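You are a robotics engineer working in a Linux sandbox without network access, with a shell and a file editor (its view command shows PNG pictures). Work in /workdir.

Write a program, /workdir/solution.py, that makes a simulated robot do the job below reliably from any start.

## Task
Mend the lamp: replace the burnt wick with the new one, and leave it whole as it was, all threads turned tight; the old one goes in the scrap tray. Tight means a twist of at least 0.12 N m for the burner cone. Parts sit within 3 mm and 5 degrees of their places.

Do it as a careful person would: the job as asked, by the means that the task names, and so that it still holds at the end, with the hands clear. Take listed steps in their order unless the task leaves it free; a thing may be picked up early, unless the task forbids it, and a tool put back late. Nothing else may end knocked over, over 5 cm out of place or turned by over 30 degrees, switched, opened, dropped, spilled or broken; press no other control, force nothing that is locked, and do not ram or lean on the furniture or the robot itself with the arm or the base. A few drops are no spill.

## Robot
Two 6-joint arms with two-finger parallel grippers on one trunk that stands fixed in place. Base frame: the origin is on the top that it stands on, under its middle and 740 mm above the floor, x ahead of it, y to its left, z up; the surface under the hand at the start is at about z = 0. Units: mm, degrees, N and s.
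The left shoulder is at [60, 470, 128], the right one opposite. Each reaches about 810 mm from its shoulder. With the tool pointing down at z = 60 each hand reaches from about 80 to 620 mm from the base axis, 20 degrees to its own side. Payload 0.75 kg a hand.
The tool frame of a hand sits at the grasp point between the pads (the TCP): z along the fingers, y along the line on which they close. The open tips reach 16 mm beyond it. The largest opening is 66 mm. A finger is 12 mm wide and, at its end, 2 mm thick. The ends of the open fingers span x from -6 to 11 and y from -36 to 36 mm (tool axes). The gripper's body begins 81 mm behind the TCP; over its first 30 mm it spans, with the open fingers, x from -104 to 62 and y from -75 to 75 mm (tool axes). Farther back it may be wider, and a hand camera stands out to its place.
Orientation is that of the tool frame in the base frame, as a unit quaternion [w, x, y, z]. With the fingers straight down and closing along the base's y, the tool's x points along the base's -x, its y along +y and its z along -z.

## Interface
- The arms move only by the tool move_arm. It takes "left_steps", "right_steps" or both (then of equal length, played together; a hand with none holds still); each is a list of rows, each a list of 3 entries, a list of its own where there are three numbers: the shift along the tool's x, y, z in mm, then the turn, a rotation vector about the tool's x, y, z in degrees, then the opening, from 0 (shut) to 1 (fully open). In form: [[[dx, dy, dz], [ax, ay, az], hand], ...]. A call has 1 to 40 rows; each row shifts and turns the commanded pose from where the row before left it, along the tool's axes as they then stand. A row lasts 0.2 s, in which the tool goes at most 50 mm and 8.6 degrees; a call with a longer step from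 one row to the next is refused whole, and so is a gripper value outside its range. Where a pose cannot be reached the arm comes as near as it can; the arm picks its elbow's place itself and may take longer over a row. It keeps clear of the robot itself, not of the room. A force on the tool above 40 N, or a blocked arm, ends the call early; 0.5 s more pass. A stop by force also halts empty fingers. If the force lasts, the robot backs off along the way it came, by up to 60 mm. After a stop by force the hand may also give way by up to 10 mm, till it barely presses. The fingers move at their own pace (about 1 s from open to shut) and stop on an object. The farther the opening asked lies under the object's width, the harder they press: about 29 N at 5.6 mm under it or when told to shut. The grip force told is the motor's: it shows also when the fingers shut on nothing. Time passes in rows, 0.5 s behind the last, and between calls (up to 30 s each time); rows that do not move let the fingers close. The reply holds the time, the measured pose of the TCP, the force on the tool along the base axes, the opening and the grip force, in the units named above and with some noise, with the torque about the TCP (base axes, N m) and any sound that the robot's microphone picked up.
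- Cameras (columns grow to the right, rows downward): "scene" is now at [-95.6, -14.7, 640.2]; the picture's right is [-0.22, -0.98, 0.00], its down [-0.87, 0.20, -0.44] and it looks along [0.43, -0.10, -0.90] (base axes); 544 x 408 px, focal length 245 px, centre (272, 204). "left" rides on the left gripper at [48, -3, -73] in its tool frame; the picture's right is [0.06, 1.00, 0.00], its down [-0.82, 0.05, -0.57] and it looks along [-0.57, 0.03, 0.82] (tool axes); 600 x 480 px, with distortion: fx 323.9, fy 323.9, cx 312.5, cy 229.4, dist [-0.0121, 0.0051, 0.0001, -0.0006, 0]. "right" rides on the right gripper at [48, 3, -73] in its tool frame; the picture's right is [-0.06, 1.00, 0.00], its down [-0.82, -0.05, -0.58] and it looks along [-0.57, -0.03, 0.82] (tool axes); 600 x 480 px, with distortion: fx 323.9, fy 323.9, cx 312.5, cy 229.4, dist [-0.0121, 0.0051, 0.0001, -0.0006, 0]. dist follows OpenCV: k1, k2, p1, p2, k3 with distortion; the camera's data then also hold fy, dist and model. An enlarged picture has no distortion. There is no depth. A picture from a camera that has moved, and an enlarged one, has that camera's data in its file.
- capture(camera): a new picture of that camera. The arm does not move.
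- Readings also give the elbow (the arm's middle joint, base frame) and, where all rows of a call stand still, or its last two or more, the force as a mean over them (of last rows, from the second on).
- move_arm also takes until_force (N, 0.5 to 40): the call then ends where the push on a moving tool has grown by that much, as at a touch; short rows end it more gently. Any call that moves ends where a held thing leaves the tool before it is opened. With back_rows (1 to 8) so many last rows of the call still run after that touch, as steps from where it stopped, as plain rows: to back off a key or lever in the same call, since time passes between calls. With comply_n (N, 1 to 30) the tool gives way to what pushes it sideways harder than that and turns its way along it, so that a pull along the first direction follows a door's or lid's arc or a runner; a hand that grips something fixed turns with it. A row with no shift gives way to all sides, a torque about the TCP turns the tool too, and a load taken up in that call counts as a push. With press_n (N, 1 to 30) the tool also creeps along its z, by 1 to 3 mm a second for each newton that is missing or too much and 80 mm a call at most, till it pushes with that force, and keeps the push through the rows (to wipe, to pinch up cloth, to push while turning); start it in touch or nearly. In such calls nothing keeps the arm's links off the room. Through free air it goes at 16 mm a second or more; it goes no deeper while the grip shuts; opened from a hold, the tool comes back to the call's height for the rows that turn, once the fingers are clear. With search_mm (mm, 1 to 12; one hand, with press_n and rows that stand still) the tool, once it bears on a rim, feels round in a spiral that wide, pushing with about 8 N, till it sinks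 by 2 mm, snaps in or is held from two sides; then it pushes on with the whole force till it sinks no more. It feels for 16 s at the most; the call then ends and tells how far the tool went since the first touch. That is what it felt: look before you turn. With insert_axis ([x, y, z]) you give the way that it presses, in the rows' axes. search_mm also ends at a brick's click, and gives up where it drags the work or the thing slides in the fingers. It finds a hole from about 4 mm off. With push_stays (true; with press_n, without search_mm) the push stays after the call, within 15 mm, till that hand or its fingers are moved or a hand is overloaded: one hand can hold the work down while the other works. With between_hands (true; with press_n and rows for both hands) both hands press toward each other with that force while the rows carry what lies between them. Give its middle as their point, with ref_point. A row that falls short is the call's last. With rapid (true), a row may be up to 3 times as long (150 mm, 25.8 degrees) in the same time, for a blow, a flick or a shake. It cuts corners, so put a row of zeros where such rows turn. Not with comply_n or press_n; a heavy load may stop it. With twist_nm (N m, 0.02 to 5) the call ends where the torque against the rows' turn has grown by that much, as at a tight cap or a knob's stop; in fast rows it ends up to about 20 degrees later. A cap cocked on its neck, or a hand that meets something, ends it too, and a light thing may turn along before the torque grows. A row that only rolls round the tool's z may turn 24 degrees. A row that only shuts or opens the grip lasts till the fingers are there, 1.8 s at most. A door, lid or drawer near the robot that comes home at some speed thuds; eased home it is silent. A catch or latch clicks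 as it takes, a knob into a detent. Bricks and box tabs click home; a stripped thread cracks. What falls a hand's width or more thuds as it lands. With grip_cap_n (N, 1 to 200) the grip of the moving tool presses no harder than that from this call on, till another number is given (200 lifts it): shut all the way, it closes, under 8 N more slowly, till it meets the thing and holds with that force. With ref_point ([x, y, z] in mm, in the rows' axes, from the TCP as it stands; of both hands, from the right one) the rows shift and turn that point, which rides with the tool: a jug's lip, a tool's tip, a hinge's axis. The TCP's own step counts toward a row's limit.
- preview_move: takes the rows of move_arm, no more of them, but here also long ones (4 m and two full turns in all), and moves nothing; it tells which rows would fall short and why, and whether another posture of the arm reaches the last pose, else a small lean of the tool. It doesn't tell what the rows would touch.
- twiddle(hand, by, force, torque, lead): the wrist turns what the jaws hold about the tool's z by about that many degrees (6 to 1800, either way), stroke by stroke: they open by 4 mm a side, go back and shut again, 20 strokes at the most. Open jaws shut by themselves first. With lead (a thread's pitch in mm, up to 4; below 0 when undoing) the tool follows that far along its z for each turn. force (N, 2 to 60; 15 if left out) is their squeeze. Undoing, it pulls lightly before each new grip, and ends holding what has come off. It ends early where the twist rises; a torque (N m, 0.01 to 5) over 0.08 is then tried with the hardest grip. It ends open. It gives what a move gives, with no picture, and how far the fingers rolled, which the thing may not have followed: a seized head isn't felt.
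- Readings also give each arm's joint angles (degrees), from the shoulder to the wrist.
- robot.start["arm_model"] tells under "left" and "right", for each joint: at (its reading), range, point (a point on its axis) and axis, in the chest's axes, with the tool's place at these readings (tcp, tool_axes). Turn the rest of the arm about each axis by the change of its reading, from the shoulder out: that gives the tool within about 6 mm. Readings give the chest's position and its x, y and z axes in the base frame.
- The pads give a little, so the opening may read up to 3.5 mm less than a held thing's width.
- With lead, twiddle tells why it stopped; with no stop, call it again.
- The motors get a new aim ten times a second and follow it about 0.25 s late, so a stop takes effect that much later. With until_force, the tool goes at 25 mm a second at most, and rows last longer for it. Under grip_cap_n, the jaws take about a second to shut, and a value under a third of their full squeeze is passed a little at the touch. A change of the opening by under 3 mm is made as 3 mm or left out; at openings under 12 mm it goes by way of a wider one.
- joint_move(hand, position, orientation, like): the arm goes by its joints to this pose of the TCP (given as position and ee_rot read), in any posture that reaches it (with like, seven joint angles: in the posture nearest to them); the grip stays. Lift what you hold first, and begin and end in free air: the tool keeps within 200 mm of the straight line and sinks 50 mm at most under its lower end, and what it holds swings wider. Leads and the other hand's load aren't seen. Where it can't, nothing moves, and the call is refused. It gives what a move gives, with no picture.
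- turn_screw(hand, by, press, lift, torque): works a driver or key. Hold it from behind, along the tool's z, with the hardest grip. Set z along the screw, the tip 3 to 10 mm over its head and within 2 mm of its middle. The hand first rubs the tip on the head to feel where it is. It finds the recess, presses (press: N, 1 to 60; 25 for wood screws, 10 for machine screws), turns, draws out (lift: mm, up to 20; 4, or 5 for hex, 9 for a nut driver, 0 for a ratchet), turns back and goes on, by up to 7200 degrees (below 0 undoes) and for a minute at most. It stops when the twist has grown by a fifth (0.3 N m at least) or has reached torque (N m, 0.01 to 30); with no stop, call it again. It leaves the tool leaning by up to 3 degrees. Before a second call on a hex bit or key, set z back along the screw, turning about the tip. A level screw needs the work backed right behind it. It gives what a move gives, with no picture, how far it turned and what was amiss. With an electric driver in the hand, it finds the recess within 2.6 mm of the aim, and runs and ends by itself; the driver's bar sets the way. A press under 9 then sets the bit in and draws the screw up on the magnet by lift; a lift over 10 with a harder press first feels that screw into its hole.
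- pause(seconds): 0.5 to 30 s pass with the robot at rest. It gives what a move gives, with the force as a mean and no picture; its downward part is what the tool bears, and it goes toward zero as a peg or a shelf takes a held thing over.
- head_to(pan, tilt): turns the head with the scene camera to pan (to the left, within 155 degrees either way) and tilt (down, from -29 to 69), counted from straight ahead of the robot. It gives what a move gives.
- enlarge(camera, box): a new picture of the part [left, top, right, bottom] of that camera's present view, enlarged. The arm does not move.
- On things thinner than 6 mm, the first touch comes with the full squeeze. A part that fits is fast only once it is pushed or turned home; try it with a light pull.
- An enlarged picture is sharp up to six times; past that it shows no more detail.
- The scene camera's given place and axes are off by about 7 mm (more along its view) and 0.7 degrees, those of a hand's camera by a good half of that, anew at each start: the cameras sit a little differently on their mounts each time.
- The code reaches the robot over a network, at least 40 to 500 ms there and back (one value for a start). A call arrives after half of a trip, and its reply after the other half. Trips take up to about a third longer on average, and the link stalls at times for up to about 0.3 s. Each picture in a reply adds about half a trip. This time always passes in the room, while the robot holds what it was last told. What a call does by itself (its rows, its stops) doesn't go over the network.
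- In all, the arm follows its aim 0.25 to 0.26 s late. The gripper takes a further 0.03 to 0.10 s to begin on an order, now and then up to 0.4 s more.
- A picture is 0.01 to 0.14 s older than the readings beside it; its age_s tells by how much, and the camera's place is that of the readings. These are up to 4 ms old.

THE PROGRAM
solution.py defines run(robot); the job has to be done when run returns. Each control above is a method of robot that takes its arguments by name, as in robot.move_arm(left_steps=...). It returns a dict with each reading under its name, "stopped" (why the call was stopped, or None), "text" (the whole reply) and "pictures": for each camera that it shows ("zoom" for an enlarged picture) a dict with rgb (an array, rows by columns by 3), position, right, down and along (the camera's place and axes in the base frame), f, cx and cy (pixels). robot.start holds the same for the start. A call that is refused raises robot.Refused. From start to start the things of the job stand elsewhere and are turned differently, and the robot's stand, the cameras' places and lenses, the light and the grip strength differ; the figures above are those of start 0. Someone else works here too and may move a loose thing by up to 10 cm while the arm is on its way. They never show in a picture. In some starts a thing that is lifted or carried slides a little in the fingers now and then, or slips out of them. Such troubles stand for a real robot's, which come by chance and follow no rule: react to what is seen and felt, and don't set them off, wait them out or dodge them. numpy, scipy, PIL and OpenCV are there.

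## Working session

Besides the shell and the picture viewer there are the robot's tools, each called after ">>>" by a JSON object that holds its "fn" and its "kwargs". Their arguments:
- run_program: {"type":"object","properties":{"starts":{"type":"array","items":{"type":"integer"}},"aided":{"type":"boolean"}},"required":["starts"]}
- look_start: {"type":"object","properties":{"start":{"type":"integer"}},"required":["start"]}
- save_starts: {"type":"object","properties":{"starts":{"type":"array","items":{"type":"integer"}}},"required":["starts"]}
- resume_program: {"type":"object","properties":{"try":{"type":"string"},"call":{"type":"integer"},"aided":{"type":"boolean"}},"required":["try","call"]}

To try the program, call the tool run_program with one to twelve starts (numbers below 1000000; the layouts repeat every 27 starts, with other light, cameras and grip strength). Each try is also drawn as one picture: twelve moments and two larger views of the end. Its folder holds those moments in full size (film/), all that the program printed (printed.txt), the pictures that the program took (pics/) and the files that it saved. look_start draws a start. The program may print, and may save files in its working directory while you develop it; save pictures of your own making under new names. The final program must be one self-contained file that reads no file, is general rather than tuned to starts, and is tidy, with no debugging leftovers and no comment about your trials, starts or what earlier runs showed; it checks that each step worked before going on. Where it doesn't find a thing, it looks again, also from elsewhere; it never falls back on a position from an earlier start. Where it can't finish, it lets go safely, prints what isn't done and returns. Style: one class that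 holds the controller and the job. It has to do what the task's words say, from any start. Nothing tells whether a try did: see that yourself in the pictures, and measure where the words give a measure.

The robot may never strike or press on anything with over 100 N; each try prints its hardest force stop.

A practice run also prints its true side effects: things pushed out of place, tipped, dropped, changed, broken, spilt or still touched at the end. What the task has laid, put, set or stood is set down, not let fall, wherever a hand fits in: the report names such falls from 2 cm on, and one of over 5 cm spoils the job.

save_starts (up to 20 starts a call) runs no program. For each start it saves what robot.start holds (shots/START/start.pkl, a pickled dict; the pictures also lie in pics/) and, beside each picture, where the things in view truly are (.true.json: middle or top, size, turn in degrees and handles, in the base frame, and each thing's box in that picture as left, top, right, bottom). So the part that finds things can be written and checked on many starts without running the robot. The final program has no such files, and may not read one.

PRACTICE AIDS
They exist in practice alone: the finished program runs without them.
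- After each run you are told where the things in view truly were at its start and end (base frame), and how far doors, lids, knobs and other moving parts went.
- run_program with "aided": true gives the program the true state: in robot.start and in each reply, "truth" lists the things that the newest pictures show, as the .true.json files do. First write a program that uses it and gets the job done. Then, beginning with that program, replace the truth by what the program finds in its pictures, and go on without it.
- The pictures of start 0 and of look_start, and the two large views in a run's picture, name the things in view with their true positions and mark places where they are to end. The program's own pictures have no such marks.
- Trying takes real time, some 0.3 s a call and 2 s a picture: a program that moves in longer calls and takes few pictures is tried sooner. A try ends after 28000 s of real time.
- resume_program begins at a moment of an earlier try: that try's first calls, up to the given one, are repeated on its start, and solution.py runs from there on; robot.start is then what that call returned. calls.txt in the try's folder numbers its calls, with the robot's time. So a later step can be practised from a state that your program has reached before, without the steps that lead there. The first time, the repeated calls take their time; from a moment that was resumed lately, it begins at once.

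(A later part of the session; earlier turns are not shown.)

View /workdir/pics/m0.png

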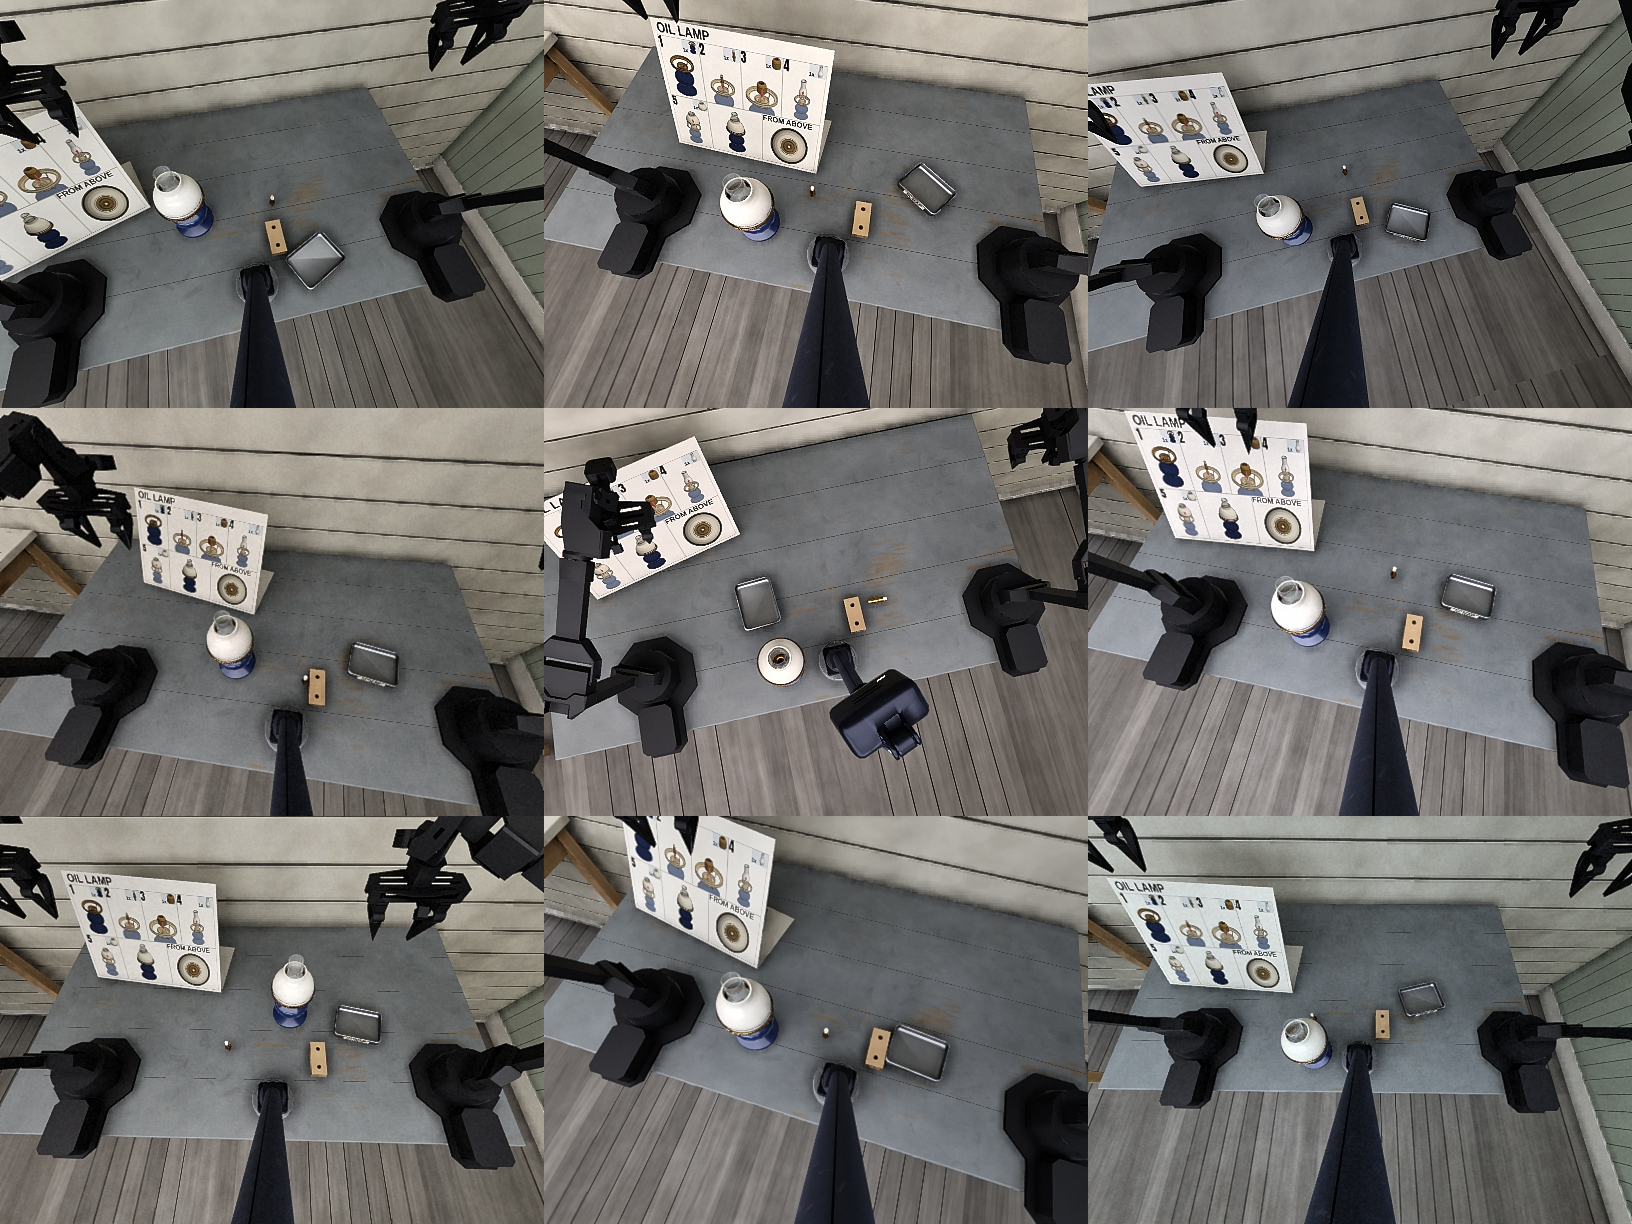

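View /workdir/pics/m1.png

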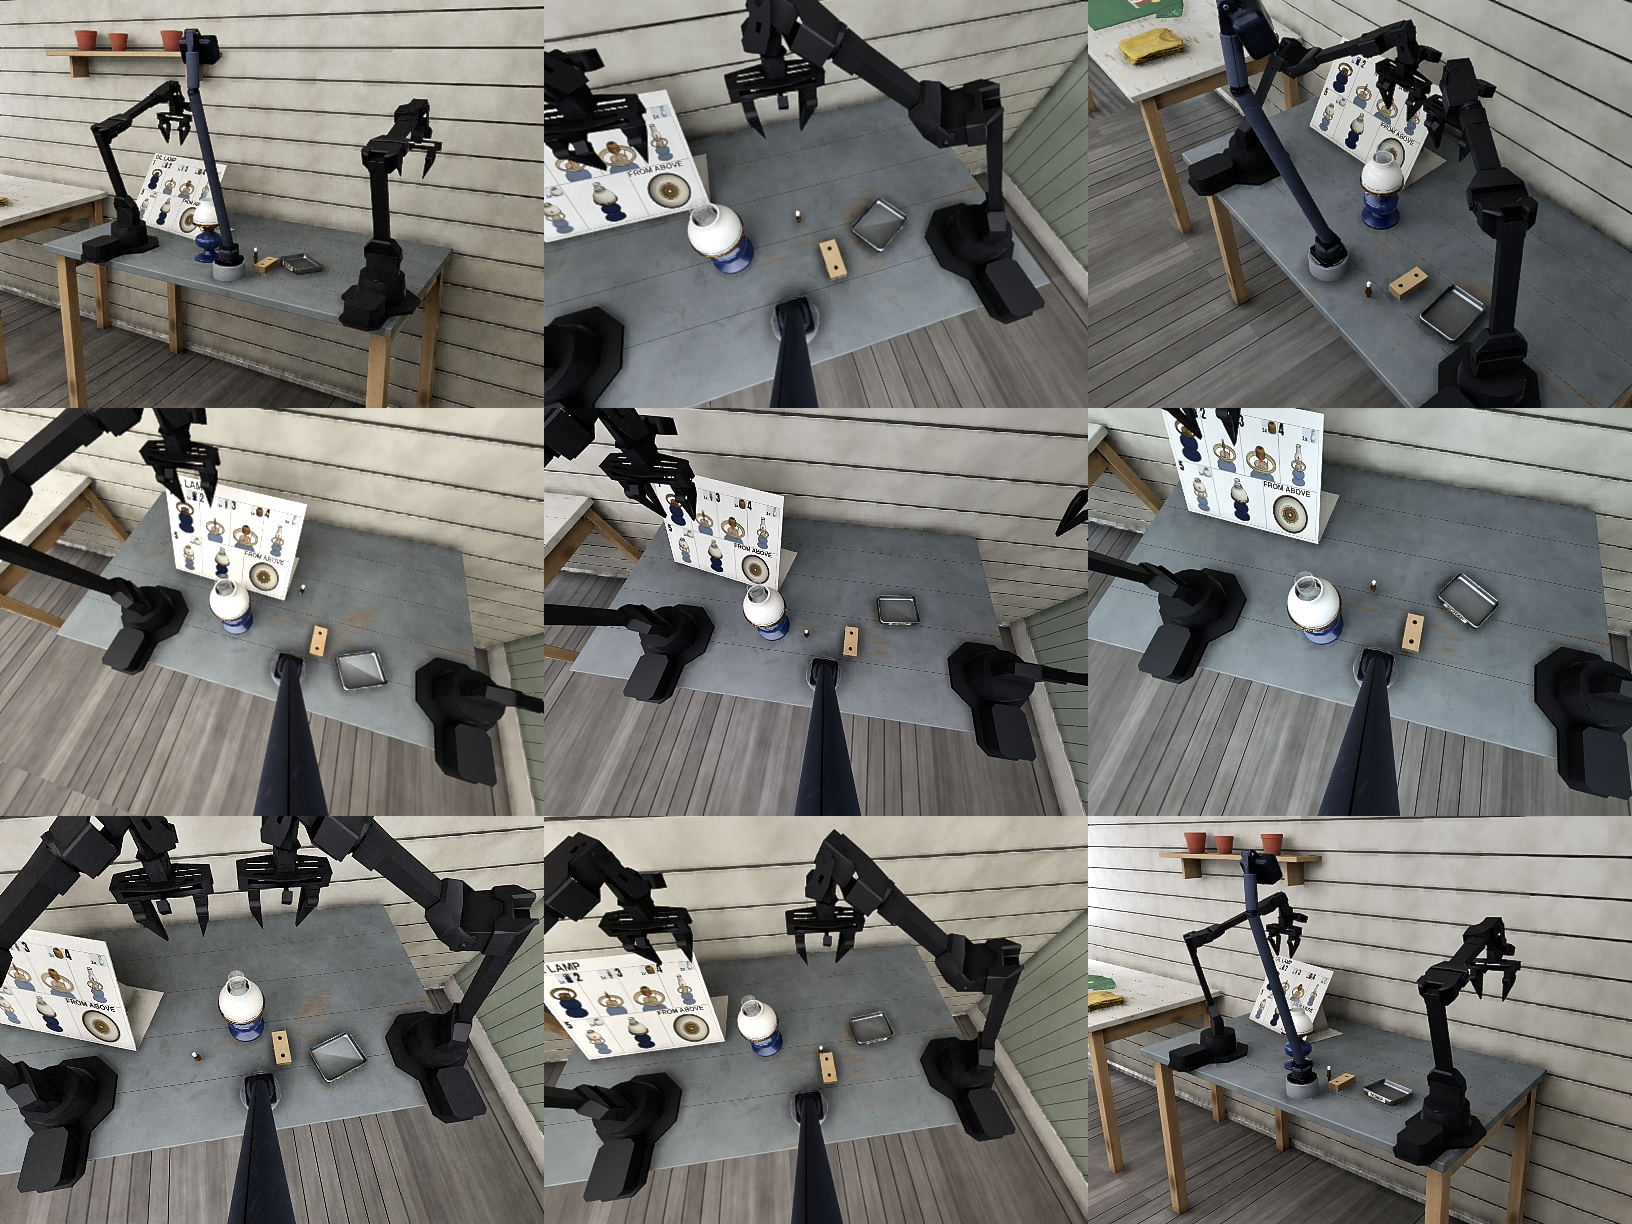

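View /workdir/pics/m2.png

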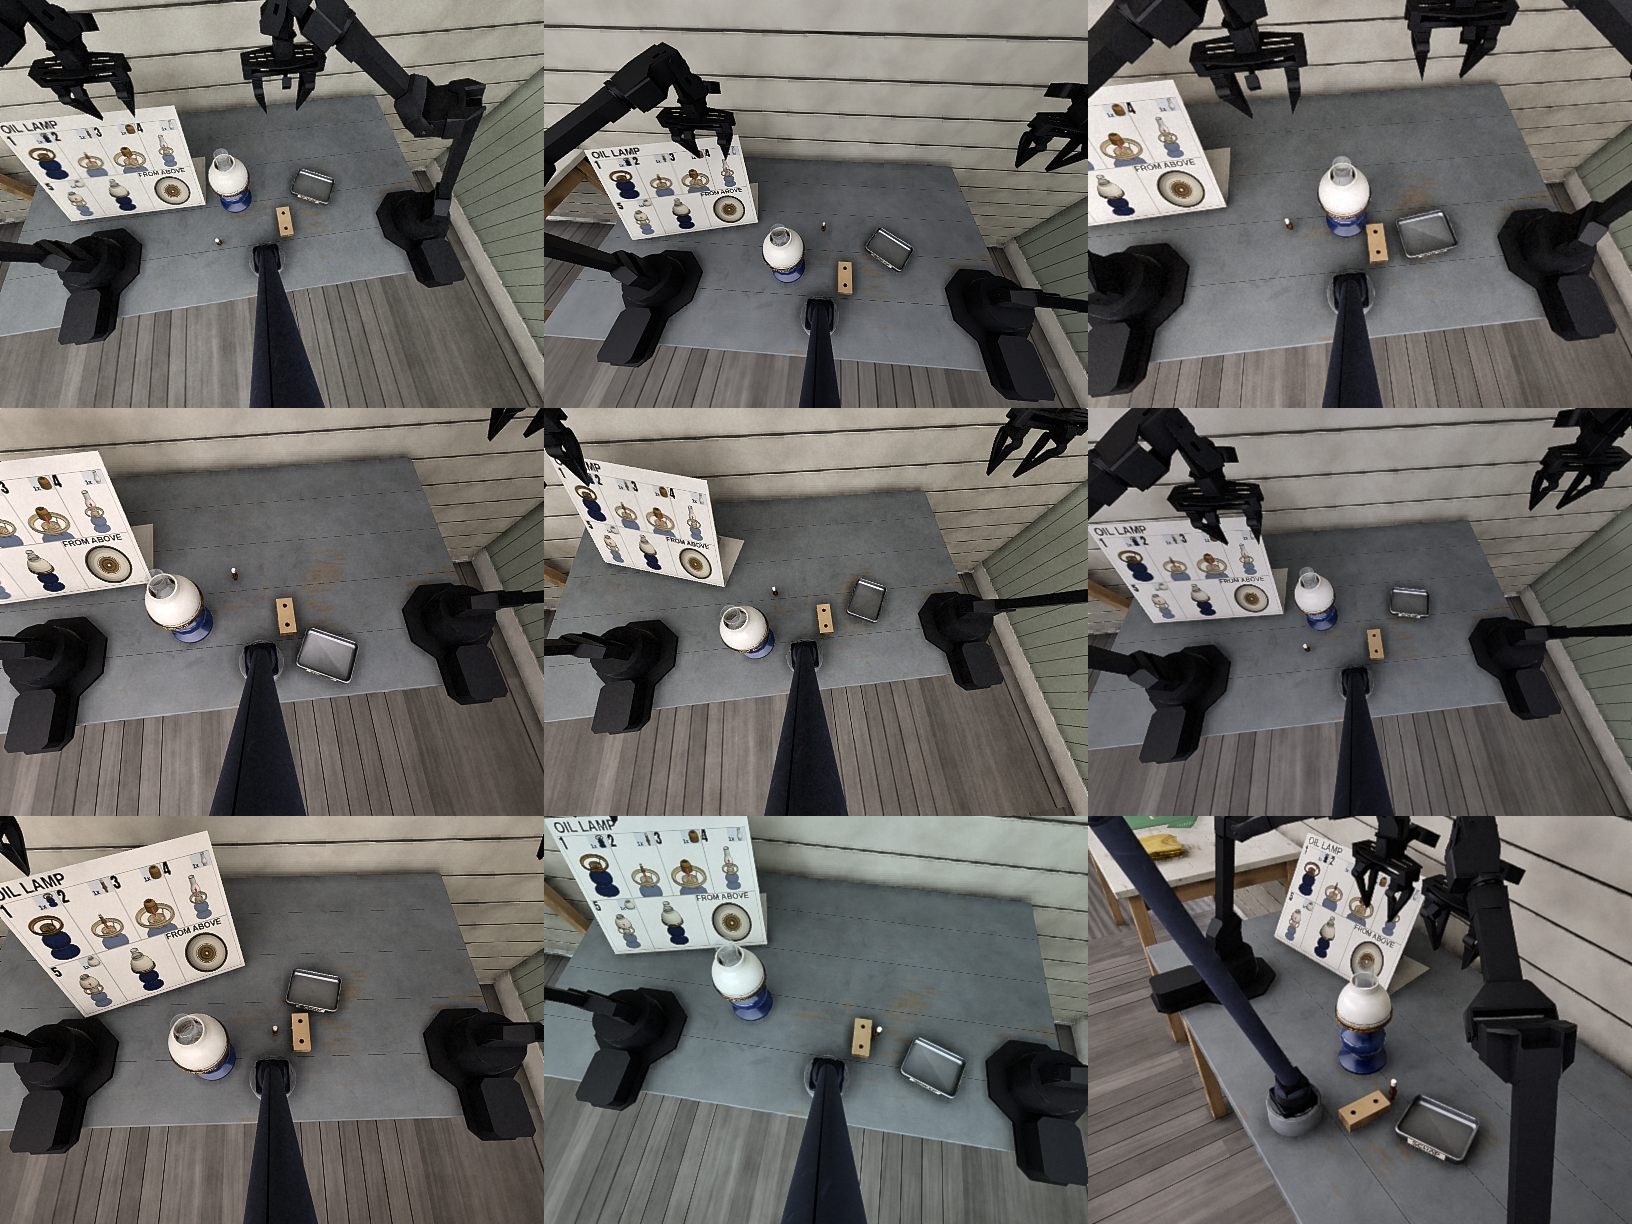

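```bash
cd /workdir; cat > tab.py <<'E'
import json,pickle,numpy as np
for s in range(40):
    t=json.load(open(f'shots/{s}/pics/000_scene.true.json'))
    d=pickle.load(open(f'shots/{s}/start.pkl','rb'))
    o='';seen=set()
    for th in t['things']:
        c=th.get('centre',th.get('top'))
        if th['name'] in seen: continue
        seen.add(th['name'])
        if th['name'] in('glass chimney','lamp shade'):continue
        o+=f" |{th['name'][:5]} {c[0]},{c[1]} y{th['yaw']}".replace('.0','')
        if th['name']=='new wick' and th['tilt']: o+=f" TILT{th['tilt']} {th['size']}"
    p=d['pictures']['scene']
    print(s,o, 'L',np.round(d['left_position']).astype(int),'R',np.round(d['right_position']).astype(int), d.get('head pan, tilt'),np.round(p['position']).astype(int),p['f'],p['rgb'].shape[:2],'dist' in p)
E
python3 tab.py; python3 -c "
import pickle
for s in (4,9):
  d=pickle.load(open(f'shots/{s}/start.pkl','rb'));print(d['text'])
  for c,p in d['pictures'].items(): print(c,{a:(b if a!='rgb' else b.shape) for a,b in p.items()})
"; cat shots/4/pics/000_scene.true.json; python3 -c "import cv2,scipy,numpy,PIL;print(cv2.__version__,scipy.__version__,numpy.__version__)"; python3 -c "import matplotlib"; python3 -c "import mujoco"; python3 -c "import torch"; python3 -c "import sklearn"
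```

```text
0  |blue  213,139 y-74 |new w 212,-83 y77 |scrap 31,-156 y-64 |leafl 300,490 y-70 L [289 304 307] R [ 301 -470  326] [-12.8, 63.6] [-96 -15 640] 245.3 (408, 544) False
1  |blue  57,189 y-103 |new w 158,69 y9 |scrap 231,-233 y-129 |leafl 333,275 y-94 L [364 418 306] R [ 300 -470  326] [10.5, 68.8] [-102   11  635] 246.1 (408, 544) False
2  |blue  104,139 y-147 |new w 262,-55 y27 |scrap 40,-208 y-119 |leafl 454,420 y-97 L [285 433 307] R [ 300 -470  326] [-14.3, 68.8] [-103  -14  635] 202.7 (408, 544) False
3  |blue  160,154 y-29 |new w 121,-37 y77 |scrap 195,-222 y-101 |leafl 457,319 y-102 L [277 412 306] R [ 300 -470  326] [7.5, 55.9] [-85  10 650] 237.0 (408, 544) False
4  |blue  17,138 y-91 |new w 138,-140 y-3 TILT97 [17.0, 17.0, 52.0] |burne 17,138 y-91 |scrap 195,175 y-176 |leafl 445,413 y-76 L [295 371 337] R [ 301 -470  326] None [-113   84 1227] 465.5 (408, 544) False
5  |blue  76,189 y-109 |new w 263,3 y-47 |scrap 241,-202 y-98 |leafl 380,457 y-85 L [312 352 307] R [ 301 -470  326] [12.3, 68.8] [-102   13  635] 261.6 (408, 544) False
6  |blue  258,-47 y-20 |new w 138,126 y43 |scrap 217,-242 y-102 |leafl 450,367 y-97 L [300 471 326] R [ 272 -227  306] [1.0, 62.7] [-93   1 641] 237.6 (408, 544) False
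7  |blue  75,218 y-164 |new w 106,54 y117 |scrap 128,-160 y84 |leafl 373,464 y-102 L [267 393 306] R [ 301 -470  327] [17.3, 68.2] [-103   18  635] 282.5 (408, 544) False
8  |blue  26,134 y-72 |new w 127,142 y-42 |scrap 201,-198 y-75 |leafl 332,429 y-94 L [326 474 352] R [ 300 -470  327] [0.6, 68.8] [-101    1  635] 211.3 (408, 544) False
9  |blue  101,147 y-35 |new w 137,-14 y-173 |scrap 181,-161 y-126 |leafl 354,469 y-100 L [296 438 356] R [ 300 -470  326] None [-1363  -920   653] 560.5 (408, 544) False
10  |blue  201,113 y-17 |new w 240,-69 y114 |scrap 166,-267 y-58 |leafl 463,361 y-91 L [285 210 306] R [283 -67 305] [-16.5, 59.0] [-91 -20 646] 273.8 (408, 544) False
11  |blue  214,57 y-96 |new w 16,-134 y87 |burne 214,57 y-96 |scrap 131,-297 y-172 |leafl 410,315 y-86 L [280  76 304] R [ 268 -111  304] None [-511 -762 1075] 560.5 (408, 544) False
12  |blue  116,199 y-34 |new w 271,16 y176 |scrap 59,-206 y-67 |leafl 333,273 y-93 L [277 314 306] R [ 301 -470  327] [15.3, 65.7] [-99  17 638] 205.2 (408, 544) False
13  |blue  134,180 y-86 |new w 112,67 y-1 |scrap 242,-218 y-83 |leafl 387,381 y-101 L [260 373 307] R [ 301 -470  326] [7.9, 65.2] [-97   9 638] 204.6 (408, 544) False
14  |blue  83,153 y-85 |new w 206,50 y154 |scrap 230,-193 y-122 |leafl 421,439 y-93 L [305 382 306] R [ 300 -470  326] [13.9, 68.8] [-103   14  635] 261.7 (408, 544) False
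15  |blue  198,17 y-128 |new w 114,155 y-134 |burne 198,17 y-128 |burnt 198,17 y-128 |scrap 64,-216 y-72 L [273  98 305] R [276 -88 304] [-8.9, 64.7] [-96 -10 639] 243.5 (408, 544) False
16  |blue  228,116 y-74 |new w 165,-56 y150 |scrap 229,-239 y-84 |leafl 338,467 y-89 L [320 270 306] R [282 -72 304] [-7.7, 59.6] [-89 -10 645] 212.1 (408, 544) False
17  |blue  150,156 y-91 |new w 113,-13 y31 |scrap 139,-228 y-100 |leafl 442,455 y-103 L [295 346 350] R [ 300 -470  326] None [-1159 -1103   763] 560.5 (408, 544) False
18  |blue  219,74 y-119 |new w 71,133 y14 |scrap 219,-184 y-119 |leafl 305,384 y-90 L [310 282 306] R [281 -73 304] [-7.6, 66.2] [-98  -8 637] 211.5 (408, 544) False
19  |blue  138,105 y-51 |new w 272,1 y-12 |scrap 212,-215 y-125 |leafl 332,464 y-77 L [305 287 306] R [ 300 -470  326] [4.2, 54.8] [-83   6 651] 208.5 (408, 544) False
20  |blue  188,-4 y-59 |new w 173,135 y-91 |scrap 122,-192 y-82 L [270 105 305] R [ 302 -186  327] [-5.6, 64.1] [-95  -6 640] 272.3 (408, 544) False
21  |blue  121,164 y-72 |new w 233,49 y55 |scrap 5,-155 y-116 |leafl 327,481 y-86 L [284 434 335] R [ 300 -470  326] [-5.5, 68.7] [-101   -6  635] 269.2 (408, 544) False
22  |blue  65,137 y-97 |new w 211,74 y94 |scrap 160,-211 y153 |leafl 414,407 y-109 L [285 378 370] R [ 300 -470  326] [-5.7, 68.8] [-101   -6  635] 215.4 (408, 544) False
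23  |blue  229,91 y-35 |new w 114,136 y-9 |burne 229,91 y-35 |scrap 245,-206 y-103 |leafl 350,428 y-91 L [284 213 307] R [ 301 -470  326] [-5.9, 64.0] [-95  -7 640] 212.6 (408, 544) False
24  |blue  56,138 y-108 |new w 111,-9 y-105 |burne 56,138 y-108 |scrap 220,-111 y-104 |leafl 327,295 y-71 L [286 406 330] R [ 300 -470  326] [-1.7, 68.8] [-101   -2  635] 264.5 (408, 544) False
25  |blue  168,216 y-101 |new w 125,-105 y-44 |scrap 65,-239 y-110 |leafl 396,444 y-77 L [305 433 361] R [ 300 -470  327] [8.5, 68.8] [-102    9  635] 268.6 (408, 544) False
26  |blue  190,59 y-137 |new w 177,-66 y72 |burne 190,59 y-137 |scrap 200,-174 y-63 |leafl 382,422 y-77 L [265 120 306] R [283 -65 304] None [-205 -522  718] 468.3 (408, 544) False
27  |blue  213,139 y-74 |new w 212,-83 y77 |scrap 31,-156 y-64 |leafl 300,490 y-70 L [310 281 306] R [ 301 -470  326] [-3.3, 68.8] [-101   -3  635] 219.3 (408, 544) False
28  |blue  57,189 y-103 |new w 158,69 y9 |scrap 231,-233 y-129 |leafl 333,275 y-94 L [264 325 349] R [ 300 -470  326] [2.4, 65.3] [-96   3 638] 231.9 (408, 544) False
29  |blue  104,139 y-147 |new w 262,-55 y27 |scrap 40,-208 y-119 |leafl 454,420 y-97 L [352 382 306] R [ 300 -470  326] None [-119  761  998] 494.9 (408, 544) False
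30  |blue  160,154 y-29 |new w 121,-37 y77 |scrap 195,-222 y-101 |leafl 457,319 y-102 L [294 299 336] R [ 301 -470  326] [-4.6, 54.2] [-82  -6 652] 210.9 (408, 544) False
31  |blue  17,138 y-91 |new w 138,-140 y-3 TILT97 [17.0, 17.0, 52.0] |burne 17,138 y-91 |scrap 195,175 y-176 |leafl 445,413 y-76 L [332 422 307] R [ 300 -470  326] None [-105  179 1219] 395.4 (408, 544) False
32  |blue  76,189 y-109 |new w 263,3 y-47 |scrap 241,-202 y-98 |leafl 380,457 y-85 L [287 305 352] R [ 301 -470  326] [13.1, 68.8] [-103   13  635] 227.9 (408, 544) False
33  |blue  258,-47 y-20 |new w 138,126 y43 |scrap 217,-242 y-102 |leafl 450,367 y-97 L [301 470 330] R [ 278 -220  334] [4.7, 64.5] [-95   5 639] 232.7 (408, 544) False
34  |blue  75,218 y-164 |new w 106,54 y117 |scrap 128,-160 y84 |leafl 373,464 y-102 L [323 423 306] R [ 301 -470  327] None [-294  264 1204] 443.2 (408, 544) False
35  |blue  26,134 y-72 |new w 127,142 y-42 |burne 26,134 y-72 |scrap 201,-198 y-75 |leafl 332,429 y-94 L [360 446 306] R [ 300 -470  327] [-2.1, 68.8] [-101   -2  635] 216.3 (408, 544) False
36  |blue  101,147 y-35 |new w 137,-14 y-173 |scrap 181,-161 y-126 |leafl 354,469 y-100 L [285 307 362] R [ 300 -470  326] None [-1049  -706   524] 560.5 (408, 544) False
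37  |blue  201,113 y-17 |new w 240,-69 y114 |scrap 166,-267 y-58 |leafl 462,362 y-91 L [280 216 306] R [ 300 -470  326] None [-333 -473  964] 505.9 (408, 544) False
38  |blue  214,57 y-96 |new w 16,-134 y87 |burne 214,57 y-96 |burnt 214,57 y-96 |scrap 131,-297 y-172 |leafl 410,315 y-86 L [265 118 305] R [ 262 -124  305] [-8.2, 65.3] [-97  -9 638] 208.6 (408, 544) False
39  |blue  116,199 y-34 |new w 271,16 y176 |scrap 59,-206 y-67 |leafl 333,273 y-93 L [276 349 306] R [ 301 -470  326] [-1.4, 61.4] [-91  -2 643] 222.0 (408, 544) False
clock: 0.0
left_position: [295.3, 371.1, 336.9]
left_ee_rot: [-0.002, 0.0, 1.0, 0.002]
left_contact_force: [-0.1, 0.1, -0.2]
left_ft_torque: [-0.02, 0.07, 0.0]
left_grip_width: 66.0
left_grasp_force: 0.1
left_joint angles: [22.9, -15.9, 0.0, 85.7, -0.1, 110.5, 22.8]
left_elbow: [36.9, 480.0, 433.1]
right_position: [300.6, -469.9, 326.1]
right_ee_rot: [-0.004, -0.002, 1.0, 0.0]
right_contact_force: [-0.9, 0.2, 0.5]
right_ft_torque: [-0.01, 0.02, 0.01]
right_grip_width: 66.0
right_grasp_force: 0.1
right_joint angles: [0.1, -19.3, 0.0, 90.8, -0.1, 108.9, -0.2]
right_elbow: [17.1, -469.9, 431.0]
chest position: [-0.1, -0.1, 127.8]
chest axes: [[1.0, 0.0, 0.0], [0.0, 1.0, 0.0], [0.0, 0.0, 1.0]]
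scene {'position': array([-112.9,   83.7, 1226.8]), 'right': array([-0.2202, -0.9755,  0.    ]), 'down': array([-0.9538,  0.2153, -0.2096]), 'along': array([ 0.2044, -0.0462, -0.9778]), 'f': 465.5, 'cx': 272.0, 'cy': 204.0, 'age_s': 0.043, 'rgb': (408, 544, 3)}
right {'position': array([ 253.5, -466.8,  399.6]), 'right': array([ 0.0564,  0.9984, -0.0031]), 'down': array([ 0.8205, -0.0446,  0.57  ]), 'along': array([ 0.5689, -0.0346, -0.8216]), 'f': 323.9, 'cx': 312.5, 'cy': 229.4, 'fy': 323.9, 'dist': array([-0.0121,  0.0051,  0.0001, -0.0006,  0.    ]), 'model': 'radial', 'age_s': 0.049, 'rgb': (480, 600, 3)}
left {'position': array([248.6, 368.1, 409.8]), 'right': array([-0.0588,  0.9983,  0.0021]), 'down': array([0.8187, 0.0471, 0.5723]), 'along': array([ 0.5712,  0.0354, -0.8201]), 'f': 323.9, 'cx': 312.5, 'cy': 229.4, 'fy': 323.9, 'dist': array([-0.0121,  0.0051,  0.0001, -0.0006,  0.    ]), 'model': 'radial', 'age_s': 0.032, 'rgb': (480, 600, 3)}
clock: 0.0
left_position: [295.5, 438.2, 355.8]
left_ee_rot: [-0.004, 0.0, 1.0, 0.002]
left_contact_force: [0.7, -0.4, 0.8]
left_ft_torque: [0.0, 0.05, 0.0]
left_grip_width: 66.1
left_grasp_force: 0.0
left_joint angles: [7.8, -17.6, 0.0, 83.3, -0.1, 114.8, 7.7]
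left_elbow: [26.0, 475.0, 432.2]
right_position: [300.4, -470.1, 326.1]
right_ee_rot: [-0.004, -0.002, 1.0, -0.001]
right_contact_force: [0.2, -0.1, 1.0]
right_ft_torque: [-0.03, -0.02, -0.05]
right_grip_width: 66.1
right_grasp_force: 0.1
right_joint angles: [0.0, -19.3, 0.0, 90.8, -0.1, 108.9, -0.2]
right_elbow: [17.2, -470.0, 431.0]
chest position: [0.0, 0.0, 127.9]
chest axes: [[1.0, 0.0, 0.0], [0.0, 1.0, 0.0], [0.0, 0.0, 1.0]]
scene {'position': array([-1363.3,  -919.8,   653. ]), 'right': array([ 0.4886, -0.8725,  0.    ]), 'down': array([-0.2251, -0.1261, -0.9661]), 'along': array([ 0.8429,  0.4721, -0.258 ]), 'f': 560.5, 'cx': 272.0, 'cy': 204.0, 'age_s': 0.075, 'rgb': (408, 544, 3)}
right {'position': array([ 253.1, -467.6,  399.7]), 'right': array([ 0.0571,  0.9984, -0.0017]), 'down': array([ 0.82  , -0.0459,  0.5706]), 'along': array([ 0.5696, -0.034 , -0.8213]), 'f': 323.9, 'cx': 312.5, 'cy': 229.4, 'fy': 323.9, 'dist': array([-0.0121,  0.0051,  0.0001, -0.0006,  0.    ]), 'model': 'radial', 'age_s': 0.076, 'rgb': (480, 600, 3)}
left {'position': array([247.9, 434.5, 428.6]), 'right': array([-0.0594,  0.9982,  0.0036]), 'down': array([0.8208, 0.0468, 0.5692]), 'along': array([ 0.5681,  0.0367, -0.8222]), 'f': 323.9, 'cx': 312.5, 'cy': 229.4, 'fy': 323.9, 'dist': array([-0.0121,  0.0051,  0.0001, -0.0006,  0.    ]), 'model': 'radial', 'age_s': 0.073, 'rgb': (480, 600, 3)}
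{"time_s": 0.0, "things": [{"name": "blue lamp base", "centre": [17.0, 138.0, 67.0], "size": [114.0, 114.0, 134.0], "yaw": -91.0, "tilt": 0, "foot_top_z": [0.0, 134.0], "box": [213, 229, 262, 279]}, {"name": "new wick", "centre": [138.0, -140.0, 8.0], "size": [17.0, 17.0, 52.0], "yaw": -3.0, "tilt": 97, "foot_top_z": [-7.0, 22.0], "box": [324, 189, 343, 196]}, {"name": "glass chimney", "centre": [17.0, 138.0, 175.0], "size": [58.0, 58.0, 125.0], "yaw": -91.0, "tilt": 0, "foot_top_z": [112.0, 237.0], "box": [224, 240, 246, 261]}, {"name": "lamp shade", "centre": [17.0, 138.0, 165.0], "size": [104.0, 104.0, 76.0], "yaw": -91.0, "tilt": 0, "foot_top_z": [127.0, 203.0], "box": [214, 231, 260, 276]}, {"name": "burner cone", "centre": [17.0, 138.0, 128.0], "size": [34.0, 34.0, 32.0], "yaw": -91.0, "tilt": 0, "foot_top_z": [112.0, 144.0], "box": [230, 246, 245, 261]}, {"name": "scrap tray", "top": [195.0, 175.0, 4.0], "size": [124.0, 94.0], "yaw": -176.0}, {"name": "leaflet", "centre": [445.0, 413.0, 133.0], "size": [420.0, 193.0, 265.0], "yaw": -76.0, "tilt": 0, "foot_top_z": [0.0, 265.0], "box": [0, 28, 196, 192]}, {"name": "scrap tray", "centre": [195.0, 175.0, 11.0], "size": [130.0, 100.0, 22.0], "yaw": -176.0, "tilt": 0, "foot_top_z": [0.0, 22.0], "box": [190, 168, 237, 223]}]}4.12.0 1.16.1 2.3.5Traceback (most recent call last):
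  File "<string>", line 1, in <module>
    import matplotlib
ModuleNotFoundError: No module named 'matplotlib'
Traceback (most recent call last):
  File "<string>", line 1, in <module>
    import torch
ModuleNotFoundError: No module named 'torch'
Traceback (most recent call last):
  File "<string>", line 1, in <module>
    import sklearn
ModuleNotFoundError: No module named 'sklearn'
```

```bash
cd /workdir; cat > solution.py <<'E'
import numpy as np, json
from PIL import Image
def proj(p,X):
    d=np.array(X,float)-p['position']
    z=d@p['along']
    return p['cx']+p['f']*(d@p['right'])/z, p['cy']+p['f']*(d@p['down'])/z, z
def run(robot):
    s=robot.start
    print(s['truth'])
    p=s['pictures']['scene']
    for t in s['truth']:
        if t['name'] in('leaflet',) and 'head pan, tilt' in s:
            b=t['box']
            w=b[2]-b[0];h=b[3]-b[1]
            for i in range(2):
                for j in range(2):
                    r=robot.enlarge(camera='scene',box=[int(b[0]+i*w*.45),int(b[1]+j*h*.45),int(b[0]+i*w*.45+w*.55),int(b[1]+j*h*.45+h*.55)])
        if t['name'] in('blue lamp base','new wick'):
            c=list(t['centre'])
            if t['name']!='new wick': c[2]=118
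            u,v,z=proj(p,c); h=(140 if t['name']!='new wick' else 70)*p['f']/z
            r=robot.enlarge(camera='scene',box=[int(u-h),int(v-h),int(u+h),int(v+h)])
            print(r['text']); z=r['pictures']['zoom']; print({a:(b if a!='rgb' else b.shape) for a,b in z.items()})
E
```

```text
(no output)
```

>>> {"fn": "run_program", "kwargs": {"starts": [24,36,4], "aided": true}}

```text
start 24: the program crashed; ended at 1 s after 2 calls; force stops 0; side effects: none; picture: runs/004_start24/film.png
truly, at the start (base frame, mm): blue lamp base middle [56.0, 138.0, 67.0], turned -108.0 degrees; new wick middle [111.0, -9.0, 26.0], turned -105.0 degrees; glass chimney middle [56.0, 138.0, 175.0], turned -108.0 degrees; lamp shade middle [56.0, 138.0, 165.0], turned -108.0 degrees; burner cone middle [56.0, 138.0, 128.0], turned -108.0 degrees; scrap tray top [220.0, -111.0, 4.0], turned -104.0 degrees; leaflet middle [327.0, 295.0, 133.0], turned -71.0 degrees
truly, at the end (base frame, mm): blue lamp base middle [56.0, 138.0, 67.0], turned -108.0 degrees; new wick middle [111.0, -9.0, 26.0], turned -105.0 degrees; glass chimney middle [56.0, 138.0, 175.0], turned -108.0 degrees; lamp shade middle [56.0, 138.0, 165.0], turned -108.0 degrees; burner cone middle [56.0, 138.0, 128.0], turned -108.0 degrees; scrap tray top [220.0, -111.0, 4.0], turned -104.0 degrees; leaflet middle [327.0, 295.0, 133.0], turned -71.0 degrees
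[{'name': 'blue lamp base', 'centre': [56.0, 138.0, 67.0], 'size': [114.0, 114.0, 134.0], 'yaw': -108.0, 'tilt': 0, 'foot_top_z': [0.0, 134.0]}, {'name': 'new wick', 'centre': [111.0, -9.0, 26.0], 'size': [17.0, 17.0, 52.0], 'yaw': -105.0, 'tilt': 0, 'foot_top_z': [0.0, 52.0]}, {'name': 'glass chimney', 'centre': [56.0, 138.0, 175.0], 'size': [58.0, 58.0, 125.0], 'yaw': -108.0, 'tilt': 0, 'foot_top_z': [112.0, 237.0]}, {'name': 'lamp shade', 'centre': [56.0, 138.0, 165.0], 'size': [104.0, 104.0, 76.0], 'yaw': -108.0, 'tilt': 0, 'foot_top_z': [127.0, 203.0]}, {'name': 'burner cone', 'centre': [56.0, 138.0, 128.0], 'size': [34.0, 34.0, 32.0], 'yaw': -108.0, 'tilt': 0, 'foot_top_z': [112.0, 144.0]}, {'name': 'scrap tray', 'top': [220.0, -111.0, 4.0], 'size': [124.0, 94.0], 'yaw': -104.0}, {'name': 'leaflet', 'centre': [327.0, 295.0, 133.0], 'size': [420.0, 193.0, 265.0], 'yaw': -71.0, 'tilt': 0, 'foot_top_z': [0.0, 265.0]}]
2.96 times; it has an f, cx and cy of its own
{'position': array([-101.2,   -1.7,  634.6]), 'right': array([-0.0289, -0.9996,  0.    ]), 'down': array([-0.9316,  0.027 , -0.3624]), 'along': array([ 0.3622, -0.0105, -0.932 ]), 'f': 782.0, 'cx': 483.4, 'cy': 141.9, 'age_s': 0.026, 'rgb': (408, 544, 3)}
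7.03 times; it has an f, cx and cy of its own
{'position': array([-101.2,   -1.7,  634.6]), 'right': array([-0.0289, -0.9996,  0.    ]), 'down': array([-0.9316,  0.027 , -0.3624]), 'along': array([ 0.3622, -0.0105, -0.932 ]), 'f': 1860.6, 'cx': 272.0, 'cy': 140.7, 'age_s': 0.024, 'rgb': (408, 544, 3)}
Traceback (most recent call last):
  File "solution.py", line 13, in run
    b=t['box']
      ~^^^^^^^
KeyError: 'box'

start 36: the program ran to its end; ended at 0 s after 2 calls; force stops 0; side effects: none; picture: runs/004_start36/film.png
truly, at the start (base frame, mm): blue lamp base middle [101.0, 147.0, 67.0], turned -35.0 degrees; new wick middle [137.0, -14.0, 26.0], turned -173.0 degrees; glass chimney middle [101.0, 147.0, 175.0], turned -35.0 degrees; lamp shade middle [101.0, 147.0, 165.0], turned -35.0 degrees; scrap tray top [181.0, -161.0, 4.0], turned -126.0 degrees; leaflet middle [354.0, 469.0, 133.0], turned -100.0 degrees
truly, at the end (base frame, mm): blue lamp base middle [101.0, 147.0, 67.0], turned -35.0 degrees; new wick middle [137.0, -14.0, 26.0], turned -173.0 degrees; glass chimney middle [101.0, 147.0, 175.0], turned -35.0 degrees; lamp shade middle [101.0, 147.0, 165.0], turned -35.0 degrees; scrap tray top [181.0, -161.0, 4.0], turned -126.0 degrees; leaflet middle [354.0, 469.0, 133.0], turned -100.0 degrees
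[{'name': 'blue lamp base', 'centre': [101.0, 147.0, 67.0], 'size': [114.0, 114.0, 134.0], 'yaw': -35.0, 'tilt': 0, 'foot_top_z': [0.0, 134.0]}, {'name': 'new wick', 'centre': [137.0, -14.0, 26.0], 'size': [17.0, 17.0, 52.0], 'yaw': -173.0, 'tilt': 0, 'foot_top_z': [0.0, 52.0]}, {'name': 'glass chimney', 'centre': [101.0, 147.0, 175.0], 'size': [58.0, 58.0, 125.0], 'yaw': -35.0, 'tilt': 0, 'foot_top_z': [112.0, 237.0]}, {'name': 'lamp shade', 'centre': [101.0, 147.0, 165.0], 'size': [104.0, 104.0, 76.0], 'yaw': -35.0, 'tilt': 0, 'foot_top_z': [127.0, 203.0]}, {'name': 'scrap tray', 'top': [181.0, -161.0, 4.0], 'size': [124.0, 94.0], 'yaw': -126.0}, {'name': 'leaflet', 'centre': [354.0, 469.0, 133.0], 'size': [420.0, 193.0, 265.0], 'yaw': -100.0, 'tilt': 0, 'foot_top_z': [0.0, 265.0]}]
3.81 times; it has an f, cx and cy of its own
{'position': array([-1048.8,  -705.5,   523.7]), 'right': array([ 0.462 , -0.8869,  0.    ]), 'down': array([-0.2219, -0.1156, -0.9682]), 'along': array([ 0.8587,  0.4473, -0.2502]), 'f': 2137.2, 'cx': 601.8, 'cy': 148.7, 'age_s': 0.07, 'rgb': (408, 544, 3)}
7.56 times; it has an f, cx and cy of its own
{'position': array([-1048.8,  -705.5,   523.7]), 'right': array([ 0.462 , -0.8869,  0.    ]), 'down': array([-0.2219, -0.1156, -0.9682]), 'along': array([ 0.8587,  0.4473, -0.2502]), 'f': 4234.8, 'cx': 468.4, 'cy': -196.4, 'age_s': 0.08, 'rgb': (408, 544, 3)}

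start 4: the program ran to its end; ended at 1 s after 2 calls; force stops 0; side effects: none; picture: runs/004_start4/film.png
truly, at the start (base frame, mm): blue lamp base middle [17.0, 138.0, 67.0], turned -91.0 degrees; new wick middle [138.0, -140.0, 8.0], turned -3.0 degrees; glass chimney middle [17.0, 138.0, 175.0], turned -91.0 degrees; lamp shade middle [17.0, 138.0, 165.0], turned -91.0 degrees; burner cone middle [17.0, 138.0, 128.0], turned -91.0 degrees; scrap tray top [195.0, 175.0, 4.0], turned -176.0 degrees; leaflet middle [445.0, 413.0, 133.0], turned -76.0 degrees; scrap tray middle [195.0, 175.0, 11.0], turned -176.0 degrees
truly, at the end (base frame, mm): blue lamp base middle [17.0, 138.0, 67.0], turned -91.0 degrees; new wick middle [138.0, -140.0, 8.0], turned -3.0 degrees; glass chimney middle [17.0, 138.0, 175.0], turned -91.0 degrees; lamp shade middle [17.0, 138.0, 165.0], turned -91.0 degrees; burner cone middle [17.0, 138.0, 128.0], turned -91.0 degrees; scrap tray top [195.0, 175.0, 4.0], turned -176.0 degrees; leaflet middle [445.0, 413.0, 133.0], turned -76.0 degrees; scrap tray middle [195.0, 175.0, 11.0], turned -176.0 degrees
[{'name': 'blue lamp base', 'centre': [17.0, 138.0, 67.0], 'size': [114.0, 114.0, 134.0], 'yaw': -91.0, 'tilt': 0, 'foot_top_z': [0.0, 134.0]}, {'name': 'new wick', 'centre': [138.0, -140.0, 8.0], 'size': [17.0, 17.0, 52.0], 'yaw': -3.0, 'tilt': 97, 'foot_top_z': [-7.0, 22.0]}, {'name': 'glass chimney', 'centre': [17.0, 138.0, 175.0], 'size': [58.0, 58.0, 125.0], 'yaw': -91.0, 'tilt': 0, 'foot_top_z': [112.0, 237.0]}, {'name': 'lamp shade', 'centre': [17.0, 138.0, 165.0], 'size': [104.0, 104.0, 76.0], 'yaw': -91.0, 'tilt': 0, 'foot_top_z': [127.0, 203.0]}, {'name': 'burner cone', 'centre': [17.0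, 138.0, 128.0], 'size': [34.0, 34.0, 32.0], 'yaw': -91.0, 'tilt': 0, 'foot_top_z': [112.0, 144.0]}, {'name': 'scrap tray', 'top': [195.0, 175.0, 4.0], 'size': [124.0, 94.0], 'yaw': -176.0}, {'name': 'leaflet', 'centre': [445.0, 413.0, 133.0], 'size': [420.0, 193.0, 265.0], 'yaw': -76.0, 'tilt': 0, 'foot_top_z': [0.0, 265.0]}, {'name': 'scrap tray', 'centre': [195.0, 175.0, 11.0], 'size': [130.0, 100.0, 22.0], 'yaw': -176.0, 'tilt': 0, 'foot_top_z': [0.0, 22.0]}]
3.46 times; it has an f, cx and cy of its own
{'position': array([-112.9,   83.7, 1226.8]), 'right': array([-0.2202, -0.9755,  0.    ]), 'down': array([-0.9538,  0.2153, -0.2096]), 'along': array([ 0.2044, -0.0462, -0.9778]), 'f': 1609.5, 'cx': 393.0, 'cy': 31.1, 'age_s': 0.046, 'rgb': (408, 544, 3)}
7.85 times; it has an f, cx and cy of its own
{'position': array([-112.9,   83.7, 1226.8]), 'right': array([-0.2202, -0.9755,  0.    ]), 'down': array([-0.9538,  0.2153, -0.2096]), 'along': array([ 0.2044, -0.0462, -0.9778]), 'f': 3652.4, 'cx': -198.8, 'cy': 298.2, 'age_s': 0.05, 'rgb': (408, 544, 3)}
```

```bash
cd /workdir; ls runs/004_start24 runs/004_start24/pics runs/004_start36/pics; cat runs/004_start24/calls.txt; cat > mont.py <<'E'
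import sys
from PIL import Image, ImageDraw
def mont(files,out,cols=3,scale=1.0):
    ims=[Image.open(f).convert('RGB') for f in files]
    ims=[i.resize((int(i.width*scale),int(i.height*scale)),Image.LANCZOS) for i in ims]
    w=max(i.width for i in ims);h=max(i.height for i in ims)
    rows=(len(ims)+cols-1)//cols
    m=Image.new('RGB',(w*min(cols,len(ims)),h*rows))
    for k,i in enumerate(ims):
        ImageDraw.Draw(i).text((2,2),'/'.join(files[k].split('/')[-3:]).replace('/pics',''),fill=(255,255,0))
        m.paste(i,(w*(k%cols),h*(k//cols)))
    m.save(out)
if __name__=='__main__':
    mont(sys.argv[4:],sys.argv[1],int(sys.argv[2]),float(sys.argv[3]))
E
python3 mont.py pics/a.png 3 1 runs/004_start*/pics/*zoom.png
```

```text
runs/004_start24:
calls.txt
film
film.png
pics
printed.txt
solution.py

runs/004_start24/pics:
000_left.json
000_left.png
000_right.json
000_right.png
000_scene.json
000_scene.png
001_zoom.json
001_zoom.png
002_zoom.json
002_zoom.png

runs/004_start36/pics:
000_left.json
000_left.png
000_right.json
000_right.png
000_scene.json
000_scene.png
001_zoom.json
001_zoom.png
002_zoom.json
002_zoom.png
1 0.1 s enlarge
2 0.5 s enlarge
```

View /workdir/pics/a.png

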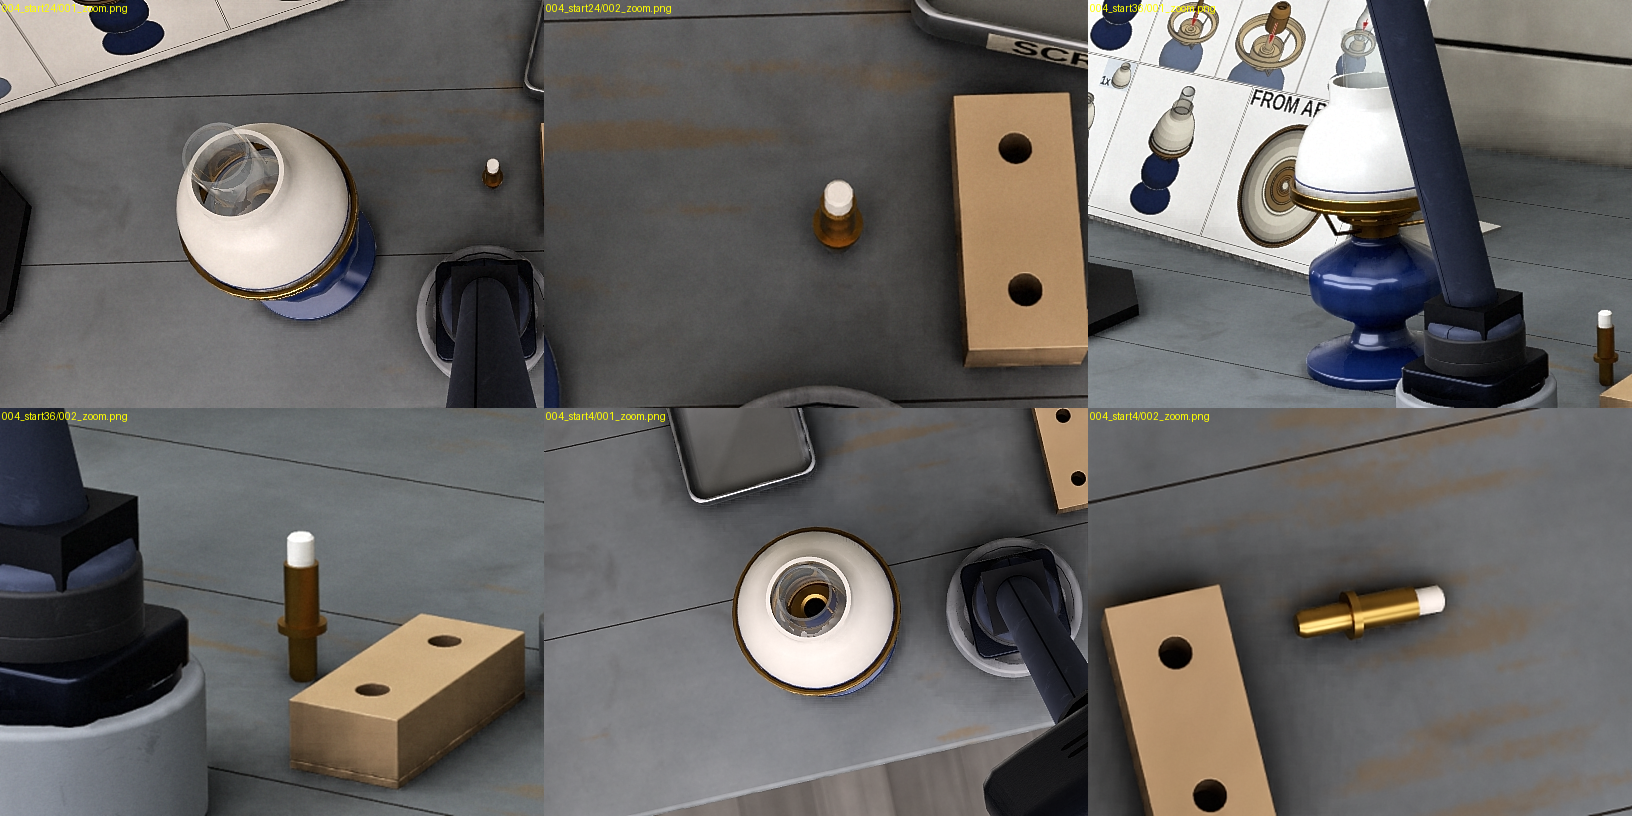

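```bash
cd /workdir; cat > solution.py <<'E'
import numpy as np, json
def run(robot):
    s=robot.start
    f=s['pictures']['scene']['f']
    if abs(f-264.5)<1:
        for b in ([0,50,130,150],[100,20,230,120],[30,110,160,210],[130,80,260,180]):
            robot.enlarge(camera='scene',box=b)
    else:
        for b in ([100,15,200,100],[180,30,300,115],[115,85,215,170],[195,95,295,180]):
            robot.enlarge(camera='scene',box=b)
E
```

```text
(no output)
```

>>> {"fn": "run_program", "kwargs": {"starts": [24], "aided": true}}

```text
start 24: the program ran to its end; ended at 1 s after 4 calls; force stops 0; side effects: none; picture: runs/005_start24/film.png
truly, at the start (base frame, mm): blue lamp base middle [56.0, 138.0, 67.0], turned -108.0 degrees; new wick middle [111.0, -9.0, 26.0], turned -105.0 degrees; glass chimney middle [56.0, 138.0, 175.0], turned -108.0 degrees; lamp shade middle [56.0, 138.0, 165.0], turned -108.0 degrees; burner cone middle [56.0, 138.0, 128.0], turned -108.0 degrees; scrap tray top [220.0, -111.0, 4.0], turned -104.0 degrees; leaflet middle [327.0, 295.0, 133.0], turned -71.0 degrees
truly, at the end (base frame, mm): blue lamp base middle [56.0, 138.0, 67.0], turned -108.0 degrees; new wick middle [111.0, -9.0, 26.0], turned -105.0 degrees; glass chimney middle [56.0, 138.0, 175.0], turned -108.0 degrees; lamp shade middle [56.0, 138.0, 165.0], turned -108.0 degrees; burner cone middle [56.0, 138.0, 128.0], turned -108.0 degrees; scrap tray top [220.0, -111.0, 4.0], turned -104.0 degrees; leaflet middle [327.0, 295.0, 133.0], turned -71.0 degrees
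```

```bash
cd /workdir; python3 mont.py pics/a.png 2 1.5 runs/005_start24/pics/*zoom.png
```

```text
(no output)
```

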